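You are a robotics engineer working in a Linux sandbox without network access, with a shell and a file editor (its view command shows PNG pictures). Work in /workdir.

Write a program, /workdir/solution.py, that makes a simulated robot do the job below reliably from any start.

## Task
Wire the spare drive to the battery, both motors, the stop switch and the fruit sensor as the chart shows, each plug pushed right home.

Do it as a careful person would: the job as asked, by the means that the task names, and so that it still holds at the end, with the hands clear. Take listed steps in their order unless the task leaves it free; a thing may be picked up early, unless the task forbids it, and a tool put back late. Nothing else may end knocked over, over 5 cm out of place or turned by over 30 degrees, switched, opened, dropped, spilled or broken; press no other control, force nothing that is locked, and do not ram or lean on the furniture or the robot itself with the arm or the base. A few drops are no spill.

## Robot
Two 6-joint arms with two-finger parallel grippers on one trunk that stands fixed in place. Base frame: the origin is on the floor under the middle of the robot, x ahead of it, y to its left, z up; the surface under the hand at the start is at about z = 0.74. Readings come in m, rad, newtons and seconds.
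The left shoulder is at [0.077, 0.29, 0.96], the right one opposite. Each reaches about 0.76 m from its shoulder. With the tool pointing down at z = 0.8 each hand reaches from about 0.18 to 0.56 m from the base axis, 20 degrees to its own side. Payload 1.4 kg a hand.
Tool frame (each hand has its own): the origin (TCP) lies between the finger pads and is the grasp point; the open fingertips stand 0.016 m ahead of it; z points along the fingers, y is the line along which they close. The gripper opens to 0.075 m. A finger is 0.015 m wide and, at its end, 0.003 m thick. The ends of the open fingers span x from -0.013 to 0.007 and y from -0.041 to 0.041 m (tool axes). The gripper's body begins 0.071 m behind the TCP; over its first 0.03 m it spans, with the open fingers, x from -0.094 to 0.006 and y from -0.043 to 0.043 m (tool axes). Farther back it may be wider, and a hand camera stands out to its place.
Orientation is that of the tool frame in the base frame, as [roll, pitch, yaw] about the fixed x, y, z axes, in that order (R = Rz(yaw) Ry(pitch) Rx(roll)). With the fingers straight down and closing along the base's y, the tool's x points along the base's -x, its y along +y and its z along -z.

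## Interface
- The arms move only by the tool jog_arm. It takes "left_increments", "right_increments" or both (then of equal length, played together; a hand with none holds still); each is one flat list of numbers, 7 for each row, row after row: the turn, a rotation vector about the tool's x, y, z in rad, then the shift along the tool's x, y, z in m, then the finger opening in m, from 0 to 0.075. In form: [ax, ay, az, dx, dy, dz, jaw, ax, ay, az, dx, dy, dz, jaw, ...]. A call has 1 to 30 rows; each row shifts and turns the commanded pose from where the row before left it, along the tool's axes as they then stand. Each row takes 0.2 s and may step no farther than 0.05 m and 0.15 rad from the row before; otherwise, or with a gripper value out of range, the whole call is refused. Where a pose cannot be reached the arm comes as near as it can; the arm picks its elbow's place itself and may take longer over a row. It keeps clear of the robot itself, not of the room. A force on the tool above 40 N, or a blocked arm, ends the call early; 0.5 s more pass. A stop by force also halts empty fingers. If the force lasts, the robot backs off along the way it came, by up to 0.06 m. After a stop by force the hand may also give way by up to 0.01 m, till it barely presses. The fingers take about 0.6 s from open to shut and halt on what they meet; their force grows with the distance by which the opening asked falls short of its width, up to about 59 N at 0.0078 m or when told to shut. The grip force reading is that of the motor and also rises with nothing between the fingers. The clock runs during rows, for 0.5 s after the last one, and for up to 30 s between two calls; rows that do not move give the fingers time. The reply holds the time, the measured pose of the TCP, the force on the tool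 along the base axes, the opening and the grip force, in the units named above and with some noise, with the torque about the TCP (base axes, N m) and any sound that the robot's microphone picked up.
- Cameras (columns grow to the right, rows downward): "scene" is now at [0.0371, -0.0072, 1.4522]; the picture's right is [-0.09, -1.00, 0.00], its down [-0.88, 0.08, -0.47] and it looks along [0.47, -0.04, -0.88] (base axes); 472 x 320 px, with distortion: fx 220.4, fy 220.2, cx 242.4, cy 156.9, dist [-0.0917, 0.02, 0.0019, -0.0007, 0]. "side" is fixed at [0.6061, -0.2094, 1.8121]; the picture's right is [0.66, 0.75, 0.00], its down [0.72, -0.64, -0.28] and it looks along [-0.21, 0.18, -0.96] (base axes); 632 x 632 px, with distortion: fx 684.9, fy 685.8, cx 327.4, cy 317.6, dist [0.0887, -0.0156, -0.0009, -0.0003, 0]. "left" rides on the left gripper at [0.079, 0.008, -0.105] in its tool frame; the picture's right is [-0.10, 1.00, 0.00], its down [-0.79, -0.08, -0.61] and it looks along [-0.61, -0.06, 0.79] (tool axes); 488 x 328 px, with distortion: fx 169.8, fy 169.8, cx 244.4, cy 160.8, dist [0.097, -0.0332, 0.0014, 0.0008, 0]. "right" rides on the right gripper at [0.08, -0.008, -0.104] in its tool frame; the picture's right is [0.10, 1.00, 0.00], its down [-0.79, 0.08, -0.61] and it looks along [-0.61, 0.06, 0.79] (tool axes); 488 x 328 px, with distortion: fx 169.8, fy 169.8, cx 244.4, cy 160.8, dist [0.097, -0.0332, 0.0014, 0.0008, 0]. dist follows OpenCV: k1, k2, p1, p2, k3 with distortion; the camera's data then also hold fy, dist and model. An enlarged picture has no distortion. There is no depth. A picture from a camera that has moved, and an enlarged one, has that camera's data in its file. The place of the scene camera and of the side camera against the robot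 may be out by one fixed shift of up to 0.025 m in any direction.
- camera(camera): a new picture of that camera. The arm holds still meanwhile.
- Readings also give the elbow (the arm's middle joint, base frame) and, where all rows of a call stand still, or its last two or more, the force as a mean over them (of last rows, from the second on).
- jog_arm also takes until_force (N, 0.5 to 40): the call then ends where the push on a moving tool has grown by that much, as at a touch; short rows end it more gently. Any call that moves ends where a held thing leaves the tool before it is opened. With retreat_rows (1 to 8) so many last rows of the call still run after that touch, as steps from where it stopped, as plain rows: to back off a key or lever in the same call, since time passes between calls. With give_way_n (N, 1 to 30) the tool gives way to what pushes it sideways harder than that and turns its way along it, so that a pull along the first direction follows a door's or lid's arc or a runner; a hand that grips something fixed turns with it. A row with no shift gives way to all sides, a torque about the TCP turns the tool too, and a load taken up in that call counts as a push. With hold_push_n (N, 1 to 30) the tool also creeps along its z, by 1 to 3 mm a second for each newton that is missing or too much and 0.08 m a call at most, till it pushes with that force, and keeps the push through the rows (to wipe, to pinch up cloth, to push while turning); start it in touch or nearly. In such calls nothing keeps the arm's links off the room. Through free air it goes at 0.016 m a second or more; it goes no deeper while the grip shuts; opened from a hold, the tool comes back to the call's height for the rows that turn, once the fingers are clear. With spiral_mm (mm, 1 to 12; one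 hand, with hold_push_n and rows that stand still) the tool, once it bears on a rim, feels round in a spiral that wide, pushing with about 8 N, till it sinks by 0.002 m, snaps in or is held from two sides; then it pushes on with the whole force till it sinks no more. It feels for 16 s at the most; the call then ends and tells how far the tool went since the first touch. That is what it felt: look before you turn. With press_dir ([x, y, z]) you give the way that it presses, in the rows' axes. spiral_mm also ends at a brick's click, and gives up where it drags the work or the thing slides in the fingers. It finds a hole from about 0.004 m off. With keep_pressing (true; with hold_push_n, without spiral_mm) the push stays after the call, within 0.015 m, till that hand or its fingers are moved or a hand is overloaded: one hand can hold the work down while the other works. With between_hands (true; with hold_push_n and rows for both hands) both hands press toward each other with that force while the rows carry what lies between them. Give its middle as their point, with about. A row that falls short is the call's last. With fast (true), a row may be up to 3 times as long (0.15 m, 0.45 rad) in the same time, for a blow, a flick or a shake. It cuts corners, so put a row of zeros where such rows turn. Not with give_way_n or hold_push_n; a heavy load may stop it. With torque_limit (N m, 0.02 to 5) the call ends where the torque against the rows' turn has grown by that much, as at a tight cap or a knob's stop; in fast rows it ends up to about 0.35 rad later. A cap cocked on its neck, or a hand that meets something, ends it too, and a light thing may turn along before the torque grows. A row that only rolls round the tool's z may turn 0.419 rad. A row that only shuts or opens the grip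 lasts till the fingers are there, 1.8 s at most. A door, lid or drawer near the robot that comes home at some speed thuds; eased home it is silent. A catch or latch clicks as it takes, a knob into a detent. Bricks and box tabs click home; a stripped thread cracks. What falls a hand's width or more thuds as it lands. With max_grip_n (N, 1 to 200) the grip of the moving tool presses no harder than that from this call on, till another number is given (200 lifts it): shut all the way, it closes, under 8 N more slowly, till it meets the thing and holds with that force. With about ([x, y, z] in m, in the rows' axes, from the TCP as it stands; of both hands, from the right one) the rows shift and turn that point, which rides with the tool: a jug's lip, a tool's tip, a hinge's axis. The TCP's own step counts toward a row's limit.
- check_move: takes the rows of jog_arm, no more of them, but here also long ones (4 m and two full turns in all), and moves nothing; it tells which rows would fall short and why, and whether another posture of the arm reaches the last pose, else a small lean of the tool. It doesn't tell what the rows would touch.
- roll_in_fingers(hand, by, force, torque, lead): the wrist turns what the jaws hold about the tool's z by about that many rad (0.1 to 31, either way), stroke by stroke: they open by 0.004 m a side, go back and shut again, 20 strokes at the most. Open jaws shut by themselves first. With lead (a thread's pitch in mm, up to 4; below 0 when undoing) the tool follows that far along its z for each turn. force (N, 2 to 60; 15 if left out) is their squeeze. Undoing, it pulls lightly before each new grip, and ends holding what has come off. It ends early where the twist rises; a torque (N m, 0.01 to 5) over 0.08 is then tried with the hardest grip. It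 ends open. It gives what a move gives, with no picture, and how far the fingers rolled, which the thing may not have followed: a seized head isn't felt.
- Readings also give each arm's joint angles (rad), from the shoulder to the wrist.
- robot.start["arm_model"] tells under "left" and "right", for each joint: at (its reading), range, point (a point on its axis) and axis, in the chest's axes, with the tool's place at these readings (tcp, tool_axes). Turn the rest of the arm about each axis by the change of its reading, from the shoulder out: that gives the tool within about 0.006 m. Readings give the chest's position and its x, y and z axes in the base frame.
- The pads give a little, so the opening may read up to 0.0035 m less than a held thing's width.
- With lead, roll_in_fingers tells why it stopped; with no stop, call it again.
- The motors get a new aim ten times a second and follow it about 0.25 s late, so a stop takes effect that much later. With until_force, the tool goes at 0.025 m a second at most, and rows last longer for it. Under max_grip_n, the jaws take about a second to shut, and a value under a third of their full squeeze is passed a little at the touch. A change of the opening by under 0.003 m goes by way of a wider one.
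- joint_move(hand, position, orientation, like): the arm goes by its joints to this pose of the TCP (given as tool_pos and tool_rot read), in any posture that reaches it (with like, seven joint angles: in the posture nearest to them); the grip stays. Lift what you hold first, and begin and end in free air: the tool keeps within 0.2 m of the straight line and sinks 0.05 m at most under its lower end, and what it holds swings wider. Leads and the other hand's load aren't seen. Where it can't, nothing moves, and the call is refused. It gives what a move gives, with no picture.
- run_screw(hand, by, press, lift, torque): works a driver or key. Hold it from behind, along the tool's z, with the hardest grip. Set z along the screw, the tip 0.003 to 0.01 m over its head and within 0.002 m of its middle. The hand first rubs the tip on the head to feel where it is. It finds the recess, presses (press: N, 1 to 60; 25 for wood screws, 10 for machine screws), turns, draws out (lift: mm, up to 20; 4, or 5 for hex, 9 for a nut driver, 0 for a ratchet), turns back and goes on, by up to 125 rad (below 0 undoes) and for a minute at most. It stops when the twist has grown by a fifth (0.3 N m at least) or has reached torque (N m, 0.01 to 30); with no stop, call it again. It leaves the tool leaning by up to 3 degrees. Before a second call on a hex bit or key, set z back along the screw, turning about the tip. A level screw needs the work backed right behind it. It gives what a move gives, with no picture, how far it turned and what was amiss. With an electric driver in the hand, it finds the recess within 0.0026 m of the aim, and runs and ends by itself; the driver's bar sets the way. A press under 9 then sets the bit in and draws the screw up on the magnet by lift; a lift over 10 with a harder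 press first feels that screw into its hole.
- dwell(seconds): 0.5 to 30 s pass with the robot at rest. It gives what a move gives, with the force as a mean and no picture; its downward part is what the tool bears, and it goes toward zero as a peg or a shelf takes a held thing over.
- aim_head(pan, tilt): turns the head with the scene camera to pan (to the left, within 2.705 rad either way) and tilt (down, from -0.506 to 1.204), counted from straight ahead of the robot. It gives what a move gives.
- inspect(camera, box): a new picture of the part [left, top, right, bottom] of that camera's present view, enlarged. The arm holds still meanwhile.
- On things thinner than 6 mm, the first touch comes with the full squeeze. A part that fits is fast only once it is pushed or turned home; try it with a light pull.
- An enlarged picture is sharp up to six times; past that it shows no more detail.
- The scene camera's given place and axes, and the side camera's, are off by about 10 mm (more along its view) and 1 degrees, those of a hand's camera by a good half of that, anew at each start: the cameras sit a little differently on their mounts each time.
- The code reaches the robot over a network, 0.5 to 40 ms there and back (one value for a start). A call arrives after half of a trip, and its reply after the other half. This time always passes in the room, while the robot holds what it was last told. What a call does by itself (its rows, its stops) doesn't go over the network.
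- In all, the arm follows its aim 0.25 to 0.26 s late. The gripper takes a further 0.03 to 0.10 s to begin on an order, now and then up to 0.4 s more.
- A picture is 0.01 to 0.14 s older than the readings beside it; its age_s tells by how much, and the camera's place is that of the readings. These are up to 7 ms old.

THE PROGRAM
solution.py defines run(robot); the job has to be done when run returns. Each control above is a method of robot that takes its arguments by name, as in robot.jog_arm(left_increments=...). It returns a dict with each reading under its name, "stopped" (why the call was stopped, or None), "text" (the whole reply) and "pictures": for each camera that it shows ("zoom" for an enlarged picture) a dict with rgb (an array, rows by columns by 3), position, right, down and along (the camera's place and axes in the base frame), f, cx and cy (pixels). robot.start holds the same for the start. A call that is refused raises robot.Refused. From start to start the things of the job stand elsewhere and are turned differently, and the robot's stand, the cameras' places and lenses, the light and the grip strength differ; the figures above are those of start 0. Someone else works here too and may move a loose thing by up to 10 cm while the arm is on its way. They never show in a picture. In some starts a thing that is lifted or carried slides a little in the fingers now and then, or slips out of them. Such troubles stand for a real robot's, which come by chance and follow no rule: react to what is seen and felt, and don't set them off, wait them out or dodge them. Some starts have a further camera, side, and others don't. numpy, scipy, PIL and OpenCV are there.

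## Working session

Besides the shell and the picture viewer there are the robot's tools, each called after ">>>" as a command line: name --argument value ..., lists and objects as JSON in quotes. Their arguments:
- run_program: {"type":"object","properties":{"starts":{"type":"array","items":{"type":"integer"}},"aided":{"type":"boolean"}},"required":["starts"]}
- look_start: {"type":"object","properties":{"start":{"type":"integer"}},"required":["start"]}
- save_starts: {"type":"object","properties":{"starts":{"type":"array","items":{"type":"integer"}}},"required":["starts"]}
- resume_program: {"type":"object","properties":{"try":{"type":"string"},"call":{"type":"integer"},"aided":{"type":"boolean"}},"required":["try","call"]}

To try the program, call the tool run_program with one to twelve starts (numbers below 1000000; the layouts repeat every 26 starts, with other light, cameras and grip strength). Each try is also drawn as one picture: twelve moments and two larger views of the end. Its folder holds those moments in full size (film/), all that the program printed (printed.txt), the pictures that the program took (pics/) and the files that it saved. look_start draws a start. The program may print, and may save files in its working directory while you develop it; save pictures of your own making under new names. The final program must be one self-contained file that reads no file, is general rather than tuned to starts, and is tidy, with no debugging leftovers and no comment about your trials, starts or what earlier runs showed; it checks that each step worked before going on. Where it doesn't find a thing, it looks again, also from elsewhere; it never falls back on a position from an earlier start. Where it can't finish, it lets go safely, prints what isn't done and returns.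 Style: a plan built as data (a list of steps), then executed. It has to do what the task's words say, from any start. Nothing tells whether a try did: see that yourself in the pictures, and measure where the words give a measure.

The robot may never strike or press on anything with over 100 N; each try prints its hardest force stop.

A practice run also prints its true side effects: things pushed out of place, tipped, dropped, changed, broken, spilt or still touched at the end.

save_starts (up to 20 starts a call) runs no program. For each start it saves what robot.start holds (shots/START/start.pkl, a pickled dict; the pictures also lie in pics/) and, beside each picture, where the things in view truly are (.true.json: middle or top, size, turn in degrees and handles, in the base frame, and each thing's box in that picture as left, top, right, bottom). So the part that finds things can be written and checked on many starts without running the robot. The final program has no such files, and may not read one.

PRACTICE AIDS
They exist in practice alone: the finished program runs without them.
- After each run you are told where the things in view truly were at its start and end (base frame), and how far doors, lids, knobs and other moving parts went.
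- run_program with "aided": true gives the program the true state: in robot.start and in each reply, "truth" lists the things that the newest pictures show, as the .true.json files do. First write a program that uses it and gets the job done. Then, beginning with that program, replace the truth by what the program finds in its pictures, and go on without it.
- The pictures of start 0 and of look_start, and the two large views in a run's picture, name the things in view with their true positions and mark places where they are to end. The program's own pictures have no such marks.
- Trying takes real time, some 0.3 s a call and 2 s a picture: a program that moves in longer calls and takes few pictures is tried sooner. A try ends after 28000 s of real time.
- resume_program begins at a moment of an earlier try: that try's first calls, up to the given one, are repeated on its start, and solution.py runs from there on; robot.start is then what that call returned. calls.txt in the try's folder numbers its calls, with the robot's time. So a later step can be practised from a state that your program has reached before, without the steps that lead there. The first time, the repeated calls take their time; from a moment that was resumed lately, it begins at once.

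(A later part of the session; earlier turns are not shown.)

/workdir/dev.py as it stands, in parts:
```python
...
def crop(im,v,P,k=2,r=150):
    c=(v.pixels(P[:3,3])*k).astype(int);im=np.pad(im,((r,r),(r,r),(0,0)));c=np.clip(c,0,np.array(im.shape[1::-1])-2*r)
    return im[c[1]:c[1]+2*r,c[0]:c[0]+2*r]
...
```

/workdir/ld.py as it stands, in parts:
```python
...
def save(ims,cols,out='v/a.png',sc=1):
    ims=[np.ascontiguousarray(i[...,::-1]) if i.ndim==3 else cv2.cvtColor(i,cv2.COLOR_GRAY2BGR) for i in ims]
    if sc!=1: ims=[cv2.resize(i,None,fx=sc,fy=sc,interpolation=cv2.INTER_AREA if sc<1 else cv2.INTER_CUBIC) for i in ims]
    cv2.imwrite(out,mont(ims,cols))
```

>>> run_program --starts '[7020,7023,7024,7026,7027,7028,7030,7032,7034,7038,7041,7045]' --aided false

```text
start 7020: the program ran to its end; ended at 719 s after 604 calls; force stops 0; side effects: none; picture: runs/046_start7020/film.png
truly, at the start (base frame, m): red lead middle [0.282, 0.125, 0.743]; red plug middle [0.293, 0.357, 0.748], turned 135.0 degrees; red plug middle [0.271, -0.108, 0.748], turned 51.0 degrees; blue lead middle [0.432, -0.202, 0.743]; blue plug middle [0.451, 0.03, 0.748], turned 39.0 degrees; blue plug middle [0.414, -0.434, 0.748], turned 119.0 degrees; yellow lead middle [0.285, -0.085, 0.743]; yellow plug middle [0.304, 0.147, 0.748], turned 105.0 degrees; yellow plug middle [0.266, -0.317, 0.748], turned 143.0 degrees; white lead middle [0.363, -0.215, 0.743]; white plug middle [0.366, 0.018, 0.748], turned 82.0 degrees; white plug middle [0.36, -0.448, 0.748], turned 51.0 degrees; green lead middle [0.422, 0.232, 0.743]; green plug middle [0.439, 0.465, 0.748], turned 60.0 degrees; green plug middle [0.404, 0.0, 0.748], turned 64.0 degrees
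truly, at the end (base frame, m): red lead middle [0.356, 0.214, 0.761]; red plug middle [0.469, 0.101, 0.78], turned -102.0 degrees; red plug middle [0.469, 0.32, 0.78], turned 89.0 degrees; blue lead middle [0.35, 0.117, 0.761]; blue plug middle [0.469, 0.051, 0.78], turned -93.0 degrees; blue plug middle [0.469, 0.198, 0.78], turned 89.0 degrees; yellow lead middle [0.354, -0.097, 0.76]; yellow plug middle [0.469, -0.198, 0.78], turned 90.0 degrees; yellow plug middle [0.469, -0.001, 0.78], turned -87.0 degrees; white lead middle [0.359, -0.173, 0.762]; white plug middle [0.469, -0.295, 0.781], turned 90.0 degrees; white plug middle [0.469, -0.05, 0.779], turned -115.0 degrees; green lead middle [0.367, -0.242, 0.766]; green plug middle [0.469, -0.385, 0.781], turned 90.0 degrees; green plug middle [0.469, -0.101, 0.781], turned -65.0 degrees
Setback with the green lead: the right arm falls short.
All ten plugs are home.

start 7023: the program ran to its end; ended at 742 s after 602 calls; force stops 0; side effects: none; picture: runs/046_start7023/film.png
truly, at the start (base frame, m): red lead middle [0.402, 0.097, 0.743]; red plug middle [0.459, 0.323, 0.748], turned 145.0 degrees; red plug middle [0.339, -0.127, 0.748], turned 97.0 degrees; blue lead middle [0.451, -0.298, 0.743]; blue plug middle [0.452, -0.066, 0.748], turned 43.0 degrees; blue plug middle [0.451, -0.531, 0.748], turned 124.0 degrees; yellow lead middle [0.316, -0.228, 0.743]; yellow plug middle [0.326, 0.005, 0.748], turned 106.0 degrees; yellow plug middle [0.307, -0.46, 0.748], turned 142.0 degrees; white lead middle [0.415, -0.232, 0.743]; white plug middle [0.424, 0.001, 0.748], turned 94.0 degrees; white plug middle [0.407, -0.465, 0.748], turned 87.0 degrees; green lead middle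 [0.401, 0.033, 0.744]; green plug middle [0.393, 0.266, 0.748], turned 41.0 degrees; green plug middle [0.402, -0.2, 0.748], turned 120.0 degrees; wiring chart middle [0.697, -0.206, 0.873], turned -94.0 degrees
truly, at the end (base frame, m): red lead middle [0.356, 0.112, 0.759]; red plug middle [0.469, 0.001, 0.78], turned -84.0 degrees; red plug middle [0.469, 0.22, 0.78], turned 89.0 degrees; blue lead middle [0.367, -0.021, 0.76]; blue plug middle [0.469, -0.052, 0.78], turned -78.0 degrees; blue plug middle [0.469, 0.097, 0.78], turned 93.0 degrees; yellow lead middle [0.368, -0.241, 0.773]; yellow plug middle [0.469, -0.298, 0.78], turned 90.0 degrees; yellow plug middle [0.469, -0.101, 0.78], turned -75.0 degrees; white lead middle [0.361, -0.285, 0.768]; white plug middle [0.469, -0.395, 0.78], turned 90.0 degrees; white plug middle [0.469, -0.151, 0.78], turned -76.0 degrees; green lead middle [0.366, -0.34, 0.765]; green plug middle [0.469, -0.484, 0.78], turned 86.0 degrees; green plug middle [0.469, -0.201, 0.78], turned 14.0 degrees
All ten plugs are home.

start 7024: the program ran to its end; ended at 955 s after 744 calls; force stops 0; side effects: none; picture: runs/046_start7024/film.png
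truly, at the start (base frame, m): red lead middle [0.358, -0.034, 0.743]; red plug middle [0.398, 0.195, 0.748], turned 128.0 degrees; red plug middle [0.317, -0.263, 0.748], turned 44.0 degrees; blue lead middle [0.43, -0.154, 0.743]; blue plug middle [0.424, 0.078, 0.748], turned 45.0 degrees; blue plug middle [0.436, -0.387, 0.748], turned 125.0 degrees; yellow lead middle [0.348, -0.334, 0.743]; yellow plug middle [0.369, -0.102, 0.748], turned 104.0 degrees; yellow plug middle [0.326, -0.565, 0.748], turned 142.0 degrees; white lead middle [0.5, -0.27, 0.743]; white plug middle [0.497, -0.037, 0.748], turned 83.0 degrees; white plug middle [0.502, -0.502, 0.748], turned 52.0 degrees; green lead middle [0.511, 0.122, 0.743]; green plug middle [0.511, 0.355, 0.748], turned 64.0 degrees; green plug middle [0.51, -0.111, 0.748], turned 68.0 degrees
truly, at the end (base frame, m): red lead middle [0.408, 0.108, 0.758]; red plug middle [0.519, 0.22, 0.78], turned -90.0 degrees; red plug middle [0.519, 0.001, 0.78], turned 120.0 degrees; blue lead middle [0.401, 0.016, 0.76]; blue plug middle [0.519, 0.099, 0.78], turned 87.0 degrees; blue plug middle [0.519, -0.051, 0.78], turned 93.0 degrees; yellow lead middle [0.404, -0.199, 0.76]; yellow plug middle [0.519, -0.101, 0.78], turned 7.0 degrees; yellow plug middle [0.519, -0.298, 0.781], turned -90.0 degrees; white lead middle [0.409, -0.273, 0.763]; white plug middle [0.519, -0.395, 0.781], turned 89.0 degrees; white plug middle [0.519, -0.151, 0.78], turned -90.0 degrees; green lead middle [0.416, -0.339, 0.765]; green plug middle [0.519, -0.2, 0.781], turned -159.0 degrees; green plug middle [0.519, -0.483, 0.78], turned -94.0 degrees
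Setback with the green lead: stopped in row 5 (right hand): the arm was blocked; the commanded pose is now the measured one.
All ten plugs are home.

start 7026: the program ran to its end; ended at 792 s after 657 calls; force stops 0; side effects: none; picture: runs/046_start7026/film.png
truly, at the start (base frame, m): red lead middle [0.487, 0.014, 0.744]; red plug middle [0.473, 0.246, 0.748], turned -126.0 degrees; red plug middle [0.499, -0.216, 0.748], turned -91.0 degrees; blue lead middle [0.48, -0.214, 0.744]; blue plug middle [0.452, 0.015, 0.75], turned 8.0 degrees; blue plug middle [0.477, -0.447, 0.748], turned 164.0 degrees; yellow lead middle [0.367, -0.191, 0.743]; yellow plug middle [0.36, 0.041, 0.748], turned 111.0 degrees; yellow plug middle [0.374, -0.424, 0.748], turned 149.0 degrees; white lead middle [0.422, -0.274, 0.743]; white plug middle [0.415, -0.041, 0.748], turned 84.0 degrees; white plug middle [0.428, -0.507, 0.748], turned 53.0 degrees; green lead middle [0.49, 0.131, 0.743]; green plug middle [0.512, 0.359, 0.748], turned -104.0 degrees; green plug middle [0.456, -0.097, 0.748], turned 86.0 degrees
truly, at the end (base frame, m): red lead middle [0.406, 0.162, 0.76]; red plug middle [0.519, 0.051, 0.78], turned -85.0 degrees; red plug middle [0.519, 0.27, 0.78], turned 90.0 degrees; blue lead middle [0.41, 0.048, 0.762]; blue plug middle [0.519, 0.148, 0.78], turned -103.0 degrees; blue plug middle [0.519, -0.002, 0.78], turned -86.0 degrees; yellow lead middle [0.404, -0.147, 0.76]; yellow plug middle [0.519, -0.248, 0.78], turned 90.0 degrees; yellow plug middle [0.519, -0.051, 0.78], turned -60.0 degrees; white lead middle [0.409, -0.225, 0.763]; white plug middle [0.519, -0.345, 0.781], turned 90.0 degrees; white plug middle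 [0.519, -0.101, 0.78], turned 119.0 degrees; green lead middle [0.416, -0.292, 0.765]; green plug middle [0.519, -0.434, 0.78], turned 86.0 degrees; green plug middle [0.519, -0.151, 0.78], turned 25.0 degrees
All ten plugs are home.

start 7027: the program ran to its end; ended at 737 s after 602 calls; force stops 0; side effects: none; picture: runs/046_start7027/film.png
truly, at the start (base frame, m): red lead middle [0.341, 0.178, 0.743]; red plug middle [0.361, 0.41, 0.748], turned 78.0 degrees; red plug middle [0.334, -0.055, 0.748], turned 101.0 degrees; blue lead middle [0.499, -0.144, 0.743]; blue plug middle [0.486, 0.088, 0.748], turned 46.0 degrees; blue plug middle [0.512, -0.376, 0.748], turned 127.0 degrees; yellow lead middle [0.362, -0.082, 0.743]; yellow plug middle [0.363, 0.151, 0.748], turned 90.0 degrees; yellow plug middle [0.365, -0.315, 0.748], turned 106.0 degrees; white lead middle [0.403, -0.154, 0.743]; white plug middle [0.435, 0.076, 0.748], turned 72.0 degrees; white plug middle [0.382, -0.386, 0.748], turned 79.0 degrees; green lead middle [0.427, 0.141, 0.743]; green plug middle [0.467, 0.37, 0.748], turned -59.0 degrees; green plug middle [0.39, -0.087, 0.748], turned -121.0 degrees
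truly, at the end (base frame, m): red lead middle [0.406, 0.261, 0.761]; red plug middle [0.519, 0.151, 0.78], turned -79.0 degrees; red plug middle [0.519, 0.37, 0.781], turned 90.0 degrees; blue lead middle [0.403, 0.162, 0.759]; blue plug middle [0.519, 0.099, 0.78], turned -53.0 degrees; blue plug middle [0.519, 0.248, 0.78], turned 91.0 degrees; yellow lead middle [0.404, -0.046, 0.76]; yellow plug middle [0.519, -0.148, 0.78], turned 91.0 degrees; yellow plug middle [0.52, 0.05, 0.78], turned 77.0 degrees; white lead middle [0.409, -0.126, 0.762]; white plug middle [0.519, -0.245, 0.78], turned 90.0 degrees; white plug middle [0.519, -0.001, 0.78], turned -98.0 degrees; green lead middle [0.417, -0.193, 0.765]; green plug middle [0.519, -0.335, 0.781], turned 90.0 degrees; green plug middle [0.519, -0.051, 0.78], turned -80.0 degrees
Setback with the yellow lead: the yellow plug sits askew in the fingers.
Setback with the yellow lead: the right arm falls short.
All ten plugs are home.

start 7028: the program ran to its end; ended at 871 s after 705 calls; force stops 0; side effects: none; picture: runs/046_start7028/film.png
truly, at the start (base frame, m): red lead middle [0.477, 0.11, 0.743]; red plug middle [0.487, 0.342, 0.748], turned 84.0 degrees; red plug middle [0.464, -0.123, 0.748], turned 70.0 degrees; blue lead middle [0.501, -0.228, 0.743]; blue plug middle [0.498, 0.005, 0.748], turned 44.0 degrees; blue plug middle [0.506, -0.461, 0.748], turned 125.0 degrees; yellow lead middle [0.35, -0.212, 0.743]; yellow plug middle [0.368, 0.02, 0.748], turned 105.0 degrees; yellow plug middle [0.333, -0.445, 0.748], turned 143.0 degrees; white lead middle [0.434, -0.211, 0.743]; white plug middle [0.429, 0.022, 0.748], turned -35.0 degrees; white plug middle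 [0.438, -0.443, 0.748], turned 97.0 degrees; green lead middle [0.437, 0.219, 0.747]; green plug middle [0.446, 0.452, 0.748], turned 126.0 degrees; green plug middle [0.412, -0.011, 0.751], turned -100.0 degrees
truly, at the end (base frame, m): red lead middle [0.408, 0.215, 0.759]; red plug middle [0.52, 0.32, 0.78], turned -142.0 degrees; red plug middle [0.519, 0.101, 0.78], turned 107.0 degrees; blue lead middle [0.4, 0.126, 0.759]; blue plug middle [0.519, 0.051, 0.78], turned -71.0 degrees; blue plug middle [0.519, 0.199, 0.78], turned 87.0 degrees; yellow lead middle [0.405, -0.094, 0.759]; yellow plug middle [0.519, -0.198, 0.78], turned 90.0 degrees; yellow plug middle [0.519, 0.0, 0.78], turned 76.0 degrees; white lead middle [0.41, -0.177, 0.759]; white plug middle [0.52, -0.295, 0.78], turned -157.0 degrees; white plug middle [0.519, -0.051, 0.78], turned -36.0 degrees; green lead middle [0.416, -0.242, 0.762]; green plug middle [0.519, -0.101, 0.78], turned 5.0 degrees; green plug middle [0.519, -0.384, 0.781], turned -93.0 degrees
Setback with the white lead: stopped in row 5 (right hand): the arm was blocked; the commanded pose is now the measured one.
Setback with the white lead: stopped in row 5 (right hand): the arm was blocked; the commanded pose is now the measured one.
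All ten plugs are home.

start 7030: the program ran to its end; ended at 748 s after 598 calls; force stops 0; side effects: none; picture: runs/046_start7030/film.png
truly, at the start (base frame, m): red lead middle [0.381, 0.116, 0.743]; red plug middle [0.366, 0.348, 0.748], turned 139.0 degrees; red plug middle [0.395, -0.117, 0.748], turned 60.0 degrees; blue lead middle [0.489, -0.204, 0.743]; blue plug middle [0.501, 0.028, 0.748], turned 40.0 degrees; blue plug middle [0.479, -0.437, 0.748], turned 121.0 degrees; yellow lead middle [0.379, -0.302, 0.743]; yellow plug middle [0.345, -0.072, 0.748], turned 113.0 degrees; yellow plug middle [0.413, -0.533, 0.748], turned 118.0 degrees; white lead middle [0.409, -0.206, 0.744]; white plug middle [0.43, 0.026, 0.748], turned 84.0 degrees; white plug middle [0.37, -0.435, 0.748], turned -96.0 degrees; green lead middle [0.458, 0.157, 0.743]; green plug middle [0.453, 0.39, 0.748], turned 68.0 degrees; green plug middle [0.463, -0.075, 0.748], turned 68.0 degrees
truly, at the end (base frame, m): red lead middle [0.41, 0.151, 0.761]; red plug middle [0.52, 0.049, 0.78], turned 87.0 degrees; red plug middle [0.519, 0.27, 0.781], turned 90.0 degrees; blue lead middle [0.418, 0.026, 0.762]; blue plug middle [0.519, 0.147, 0.78], turned -86.0 degrees; blue plug middle [0.519, -0.001, 0.78], turned 86.0 degrees; yellow lead middle [0.421, -0.195, 0.775]; yellow plug middle [0.519, -0.051, 0.78], turned -96.0 degrees; yellow plug middle [0.519, -0.248, 0.78], turned -89.0 degrees; white lead middle [0.408, -0.227, 0.765]; white plug middle [0.519, -0.345, 0.78], turned 90.0 degrees; white plug middle [0.519, -0.101, 0.78], turned -78.0 degrees; green lead middle [0.417, -0.283, 0.768]; green plug middle [0.519, -0.434,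 0.78], turned 86.0 degrees; green plug middle [0.519, -0.15, 0.781], turned 38.0 degrees
All ten plugs are home.

start 7032: the program ran to its end; ended at 799 s after 642 calls; force stops 0; side effects: none; picture: runs/046_start7032/film.png
truly, at the start (base frame, m): red lead middle [0.498, 0.103, 0.743]; red plug middle [0.431, 0.321, 0.748], turned 147.0 degrees; red plug middle [0.504, -0.126, 0.748], turned -43.0 degrees; blue lead middle [0.481, -0.115, 0.743]; blue plug middle [0.469, 0.117, 0.748], turned 96.0 degrees; blue plug middle [0.484, -0.348, 0.748], turned 100.0 degrees; yellow lead middle [0.355, -0.22, 0.743]; yellow plug middle [0.332, 0.012, 0.748], turned 115.0 degrees; yellow plug middle [0.377, -0.452, 0.748], turned 153.0 degrees; white lead middle [0.413, -0.165, 0.743]; white plug middle [0.414, 0.068, 0.748], turned 82.0 degrees; white plug middle [0.411, -0.398, 0.748], turned 51.0 degrees; green lead middle [0.51, 0.204, 0.744]; green plug middle [0.485, 0.429, 0.748], turned -125.0 degrees; green plug middle [0.52, -0.023, 0.748], turned 86.0 degrees
truly, at the end (base frame, m): red lead middle [0.406, 0.212, 0.761]; red plug middle [0.519, 0.101, 0.78], turned -81.0 degrees; red plug middle [0.519, 0.32, 0.781], turned 90.0 degrees; blue lead middle [0.399, 0.12, 0.762]; blue plug middle [0.519, 0.199, 0.78], turned -93.0 degrees; blue plug middle [0.518, 0.051, 0.78], turned 91.0 degrees; yellow lead middle [0.405, -0.104, 0.758]; yellow plug middle [0.519, -0.001, 0.78], turned 75.0 degrees; yellow plug middle [0.52, -0.198, 0.78], turned -2.0 degrees; white lead middle [0.409, -0.176, 0.762]; white plug middle [0.519, -0.295, 0.781], turned 90.0 degrees; white plug middle [0.519, -0.051, 0.78], turned -99.0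 degrees; green lead middle [0.416, -0.241, 0.769]; green plug middle [0.519, -0.101, 0.78], turned -95.0 degrees; green plug middle [0.519, -0.383, 0.78], turned 86.0 degrees
All ten plugs are home.

start 7034: the program ran to its end; ended at 780 s after 626 calls; force stops 0; side effects: none; picture: runs/046_start7034/film.png
truly, at the start (base frame, m): red lead middle [0.322, 0.192, 0.743]; red plug middle [0.309, 0.424, 0.748], turned 141.0 degrees; red plug middle [0.335, -0.041, 0.748], turned 57.0 degrees; blue lead middle [0.441, 0.055, 0.744]; blue plug middle [0.371, 0.275, 0.748], turned -149.0 degrees; blue plug middle [0.524, -0.16, 0.748], turned 29.0 degrees; yellow lead middle [0.455, -0.195, 0.744]; yellow plug middle [0.413, 0.033, 0.748], turned -119.0 degrees; yellow plug middle [0.516, -0.42, 0.748], turned 107.0 degrees; white lead middle [0.436, -0.066, 0.743]; white plug middle [0.473, 0.164, 0.748], turned -78.0 degrees; white plug middle [0.403, -0.294, 0.748], turned -95.0 degrees; green lead middle [0.401, 0.178, 0.744]; green plug middle [0.415, 0.41, 0.748], turned -168.0 degrees; green plug middle [0.389, -0.053, 0.748], turned 27.0 degrees
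truly, at the end (base frame, m): red lead middle [0.406, 0.308, 0.761]; red plug middle [0.519, 0.2, 0.78], turned 154.0 degrees; red plug middle [0.519, 0.419, 0.78], turned 93.0 degrees; blue lead middle [0.401, 0.218, 0.761]; blue plug middle [0.519, 0.151, 0.78], turned 85.0 degrees; blue plug middle [0.519, 0.298, 0.781], turned 90.0 degrees; yellow lead middle [0.411, 0.013, 0.769]; yellow plug middle [0.519, -0.099, 0.78], turned -88.0 degrees; yellow plug middle [0.519, 0.101, 0.78], turned 85.0 degrees; white lead middle [0.41, -0.073, 0.762]; white plug middle [0.519, -0.195, 0.78], turned 91.0 degrees; white plug middle [0.52, 0.05, 0.78], turned 51.0 degrees; green lead middle [0.418, -0.142, 0.766]; green plug middle [0.519, -0.285, 0.781], turned 91.0 degrees; green plug middle [0.519, 0.0, 0.78], turned 45.0 degrees
All ten plugs are home.

start 7038: the program ran to its end; ended at 746 s after 594 calls; force stops 0; side effects: none; picture: runs/046_start7038/film.png
truly, at the start (base frame, m): red lead middle [0.374, 0.063, 0.743]; red plug middle [0.394, 0.295, 0.748], turned 95.0 degrees; red plug middle [0.328, -0.164, 0.748], turned 72.0 degrees; blue lead middle [0.484, -0.125, 0.743]; blue plug middle [0.499, 0.107, 0.748], turned 81.0 degrees; blue plug middle [0.453, -0.356, 0.748], turned -65.0 degrees; yellow lead middle [0.336, -0.115, 0.743]; yellow plug middle [0.344, 0.117, 0.748], turned 93.0 degrees; yellow plug middle [0.325, -0.348, 0.748], turned 132.0 degrees; white lead middle [0.456, -0.195, 0.743]; white plug middle [0.422, 0.035, 0.748], turned 93.0 degrees; white plug middle [0.488, -0.426, 0.748], turned 93.0 degrees; green lead middle [0.445, 0.142, 0.743]; green plug middle [0.429, 0.374, 0.748], turned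 106.0 degrees; green plug middle [0.459, -0.09, 0.748], turned 93.0 degrees
truly, at the end (base frame, m): red lead middle [0.406, 0.21, 0.761]; red plug middle [0.519, 0.101, 0.78], turned -79.0 degrees; red plug middle [0.519, 0.32, 0.781], turned 90.0 degrees; blue lead middle [0.4, 0.128, 0.761]; blue plug middle [0.519, 0.199, 0.78], turned -94.0 degrees; blue plug middle [0.519, 0.05, 0.779], turned 153.0 degrees; yellow lead middle [0.405, -0.097, 0.759]; yellow plug middle [0.519, -0.199, 0.78], turned 92.0 degrees; yellow plug middle [0.52, 0.0, 0.78], turned 87.0 degrees; white lead middle [0.409, -0.175, 0.762]; white plug middle [0.519, -0.295, 0.781], turned 90.0 degrees; white plug middle [0.519, -0.051, 0.78], turned 137.0 degrees; green lead middle [0.416, -0.243, 0.766]; green plug middle [0.519, -0.384, 0.781], turned 86.0 degrees; green plug middle [0.519, -0.101, 0.78], turned -22.0 degrees
All ten plugs are home.

start 7041: the program ran to its end; ended at 755 s after 624 calls; force stops 0; side effects: none; picture: runs/046_start7041/film.png
truly, at the start (base frame, m): red lead middle [0.398, 0.177, 0.747]; red plug middle [0.358, 0.406, 0.748], turned 110.0 degrees; red plug middle [0.447, -0.049, 0.752], turned -70.0 degrees; blue lead middle [0.512, -0.183, 0.743]; blue plug middle [0.492, 0.049, 0.748], turned 48.0 degrees; blue plug middle [0.532, -0.415, 0.748], turned 129.0 degrees; yellow lead middle [0.361, -0.037, 0.744]; yellow plug middle [0.36, 0.196, 0.748], turned 40.0 degrees; yellow plug middle [0.374, -0.269, 0.748], turned 154.0 degrees; white lead middle [0.383, -0.141, 0.743]; white plug middle [0.329, 0.084, 0.748], turned -61.0 degrees; white plug middle [0.436, -0.367, 0.748], turned -64.0 degrees;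 green lead middle [0.435, 0.223, 0.743]; green plug middle [0.432, 0.456, 0.748], turned 52.0 degrees; green plug middle [0.439, -0.01, 0.748], turned -83.0 degrees
truly, at the end (base frame, m): red lead middle [0.414, 0.241, 0.761]; red plug middle [0.519, 0.148, 0.78], turned -88.0 degrees; red plug middle [0.519, 0.37, 0.78], turned 91.0 degrees; blue lead middle [0.423, 0.198, 0.757]; blue plug middle [0.519, 0.101, 0.78], turned -74.0 degrees; blue plug middle [0.519, 0.248, 0.781], turned 90.0 degrees; yellow lead middle [0.404, -0.048, 0.758]; yellow plug middle [0.519, -0.149, 0.78], turned 93.0 degrees; yellow plug middle [0.518, 0.049, 0.78], turned -92.0 degrees; white lead middle [0.41, -0.124, 0.761]; white plug middle [0.519, -0.245, 0.78], turned 90.0 degrees; white plug middle [0.519, 0.0, 0.779], turned -132.0 degrees; green lead middle [0.417, -0.193, 0.765]; green plug middle [0.519, -0.335, 0.781], turned 90.0 degrees; green plug middle [0.519, -0.051, 0.78], turned -85.0 degrees
All ten plugs are home.

start 7045: the program ran to its end; ended at 766 s after 608 calls; force stops 0; side effects: none; picture: runs/046_start7045/film.png
truly, at the start (base frame, m): red lead middle [0.342, 0.138, 0.744]; red plug middle [0.361, 0.367, 0.748], turned -91.0 degrees; red plug middle [0.339, -0.094, 0.748], turned -48.0 degrees; blue lead middle [0.439, -0.152, 0.743]; blue plug middle [0.456, 0.08, 0.748], turned 39.0 degrees; blue plug middle [0.423, -0.385, 0.748], turned 120.0 degrees; yellow lead middle [0.307, -0.088, 0.743]; yellow plug middle [0.297, 0.145, 0.748], turned 102.0 degrees; yellow plug middle [0.316, -0.32, 0.748], turned -161.0 degrees; white lead middle [0.411, -0.078, 0.743]; white plug middle [0.434, 0.154, 0.748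], turned 77.0 degrees; white plug middle [0.388, -0.309, 0.748], turned 46.0 degrees; green lead middle [0.343, 0.211, 0.743]; green plug middle [0.391, 0.437, 0.748], turned -78.0 degrees; green plug middle [0.283, -0.013, 0.748], turned -113.0 degrees; wiring chart middle [0.709, 0.033, 0.873], turned -85.0 degrees
truly, at the end (base frame, m): red lead middle [0.358, 0.258, 0.758]; red plug middle [0.47, 0.37, 0.78], turned -90.0 degrees; red plug middle [0.469, 0.151, 0.78], turned 91.0 degrees; blue lead middle [0.358, 0.154, 0.758]; blue plug middle [0.469, 0.099, 0.78], turned 65.0 degrees; blue plug middle [0.469, 0.248, 0.78], turned 90.0 degrees; yellow lead middle [0.354, -0.052, 0.759]; yellow plug middle [0.469, -0.149, 0.78], turned 92.0 degrees; yellow plug middle [0.469, 0.049, 0.78], turned -77.0 degrees; white lead middle [0.359, -0.125, 0.763]; white plug middle [0.47, -0.245, 0.78], turned 90.0 degrees; white plug middle [0.469, -0.001, 0.78], turned -94.0 degrees; green lead middle [0.367, -0.193, 0.765]; green plug middle [0.47, -0.335, 0.781], turned 90.0 degrees; green plug middle [0.469, -0.051, 0.78], turned -82.0 degrees
All ten plugs are home.
```

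```bash
cd /workdir && cmp solution.py final_v4.py && echo "solution.py == final_v4.py" && ls runs | grep '^046' && ls runs/046_start7028 && for d in runs/046_start*; do echo "== $d"; cat $d/printed.txt; done
```

```text
solution.py == final_v4.py
046_start7020
046_start7023
046_start7024
046_start7026
046_start7027
046_start7028
046_start7030
046_start7032
046_start7034
046_start7038
046_start7041
046_start7045
calls.txt
film
film.png
pics
printed.txt
solution.py
== runs/046_start7020
Setback with the green lead: the right arm falls short.
All ten plugs are home.
== runs/046_start7023
All ten plugs are home.
== runs/046_start7024
Setback with the green lead: stopped in row 5 (right hand): the arm was blocked; the commanded pose is now the measured one.
All ten plugs are home.
== runs/046_start7026
All ten plugs are home.
== runs/046_start7027
Setback with the yellow lead: the yellow plug sits askew in the fingers.
Setback with the yellow lead: the right arm falls short.
All ten plugs are home.
== runs/046_start7028
Setback with the white lead: stopped in row 5 (right hand): the arm was blocked; the commanded pose is now the measured one.
Setback with the white lead: stopped in row 5 (right hand): the arm was blocked; the commanded pose is now the measured one.
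All ten plugs are home.
== runs/046_start7030
All ten plugs are home.
== runs/046_start7032
All ten plugs are home.
== runs/046_start7034
All ten plugs are home.
== runs/046_start7038
All ten plugs are home.
== runs/046_start7041
All ten plugs are home.
== runs/046_start7045
All ten plugs are home.
```

View /workdir/runs/046_start7028/film.png

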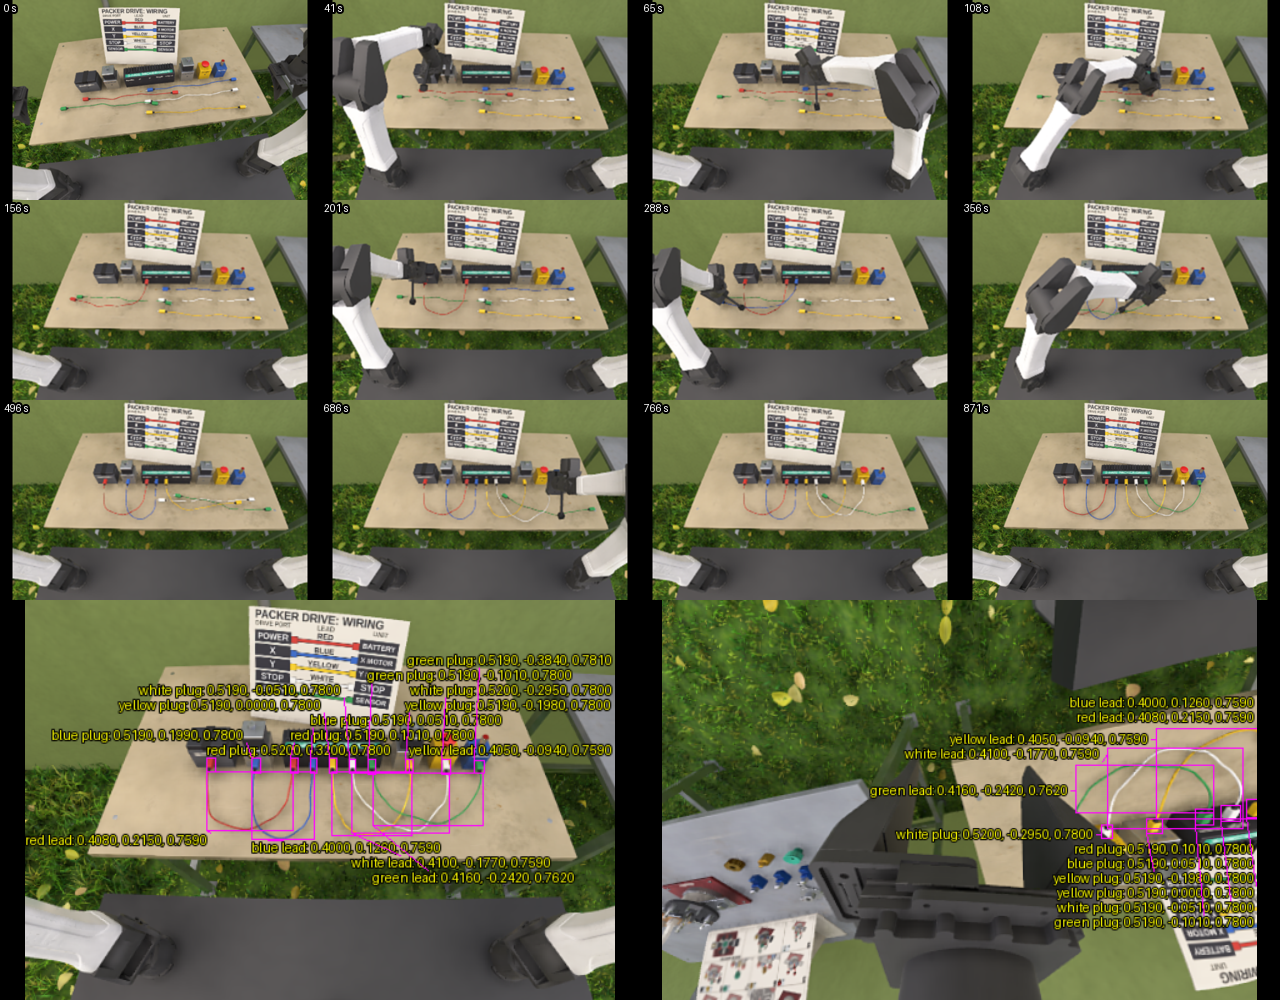

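```bash
cd /workdir && ls runs/046_start7028/film && python - <<'E'
import glob, os
from PIL import Image, ImageDraw
ds=sorted(glob.glob('runs/046_start*'))
tiles=[]
for d in ds:
    fs=sorted(f for f in glob.glob(d+'/pics/*scene*.png')+glob.glob(d+'/pics/*scene*.jpg'))
    im=Image.open(fs[-1]).convert('RGB')
    w,h=im.size
    im=im.crop((int(w*.15),0,int(w*.9),int(h*.72))).resize((560,364),Image.LANCZOS)
    ImageDraw.Draw(im).text((4,4),d[-4:]+' '+os.path.basename(fs[-1]),fill=(255,255,0))
    tiles.append(im)
M=Image.new('RGB',(560*3,364*4))
for i,t in enumerate(tiles): M.paste(t,((i%3)*560,(i//3)*364))
M.save('ends_046.png')
E
grep -n "def " solution.py | sed -n 60,200p
```

```text
00_0s.png
01_41s.png
02_65s.png
03_108s.png
04_156s.png
05_201s.png
06_288s.png
07_356s.png
08_496s.png
09_686s.png
10_766s.png
11_871s.png
644:    def grip(self, opening):
648:    def twists(self, point, force, moment=np.zeros(3)):
653:    def press(self, angles, point, force, **options):
663:    def relax(self):
699:def on_fingers(points, width):
704:def find_fingertips(views, mount):
731:    def __init__(self, robot, side):
743:    def model(self, errors):
749:    def tool(self):
753:    def solve(self, goal, angles, **options):
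758:    def refine_model(self):
759:        def residuals(errors):
773:    def look(self, points=None):
781:    def look_at_row(self):
784:    def take_bearings(self, views, sockets, doubt, reaches=NEAR_SEARCH):
791:    def sight_plug(self, colour, guess, doubt):
799:    def add_fix(self):
811:    def calibrate(self, bench):
834:    def stretch(self, place):
838:    def aloft(self, place):
847:    def reaches(self, goal):
856:    def move(self, *goals, **timing):
864:    def settle(self, goal, within):
874:    def waypoint(self, place):
878:    def way_to(self, goal):
882:    def gets_to(self, goal):
890:    def park(self):
919:def seated(socket, short=0.0):
924:def sight_gap(view, camera, colours, socket):
935:def bounds(strip):
939:def mask_standing(view, camera, gaps):
946:def flatten(view, camera, maps, strip, height):
954:def spot_plugs(view, camera, maps, strip):
964:    def at(image, plugs, points):
987:def likeliest(found, gaps):
998:def trace(leads, first, last):
1029:    def __init__(self, robot):
1045:    def look(self, points):
1048:    def gap_at(self, socket, view):
1056:    def survey(self, filled):
1075:def search_table(hand, gaps):
1129:def by_cost(choices):
1133:def list_grasps():
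1158:def level(plug):
1164:def squared(grasp):
1172:def grasp_pose(plug, grasp):
1179:def raised(tool, height):
1185:def clearance(tool, opening, plugs):
1194:def place_of(plug):
1198:def obstacles(survey, but):
1203:def first_of(moves):
1214:    def __init__(self, hands, survey, lifted, failed):
1220:    def loose(self, colour):
1223:    def owner(self, colour):
1228:    def servers(self, socket):
1234:    def room(self, colours, places):
1240:    def lifted_since(self, colour):
1244:    def hoisting(self, move):
1270:    def snagging(self, plug, grasp):
1279:    def grasp(self, hand, plug, to_insert=False):
1301:    def spot(self, move, takers, near, far_end):
1330:    def lane(self, move, held_y, way):
1345:    def landing(self, move):
1354:    def grips(self, colour):
1360:    def insertions(self, hands, colour, socket):
1366:    def placing(self, move):
1379:    def best_hoist(self, moves):
1388:    def clearing(self, colour):
1396:    def fetching(self, colour):
1410:    def first_plug(self, colour, port, unit):
1415:    def second_plug(self, colour, filled, socket):
1424:    def regrips(self, action, socket):
1431:    def wiring(self, colour):
1457:def grip_width(roll):
1465:    def __init__(self, move, free_sockets):
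1470:    def take(self):
1489:    def check_hold(self, doubt=spread(0.05, 0.003)):
1499:    def tool_for(self, plug):
1505:    def carry(self, goal):
1519:    def hoist(self, goal):
1526:    def aloft(self, place):
1531:    def set_down(self, spot):
1536:    def let_go(self):
1543:    def give_up(self):
1558:    def pin(self):
1563:    def is_in(self):
1566:    def at_depth(self, depth):
1569:    def face_socket(self, doubt, reaches):
1575:    def sight_pin(self):
1579:    def push(self, depth, force, **options):
1585:    def creep_up(self):
1598:    def enter(self):
1611:    def seat(self):
1626:    def insert(self):
1642:    def press_home(self):
1648:    def lay_down(self):
1665:    def __init__(self, robot):
1672:    def find_bench(self):
1677:    def calibrate(self):
1682:    def fetch(self, colour):
1685:    def wire(self, colour):
1690:    def check(self):
1696:    def look(self):
1701:    def look_for(self, colour):
1709:    def work_on(self, colour, next_move):
1718:    def perform(self, move):
1752:def run(robot):
```

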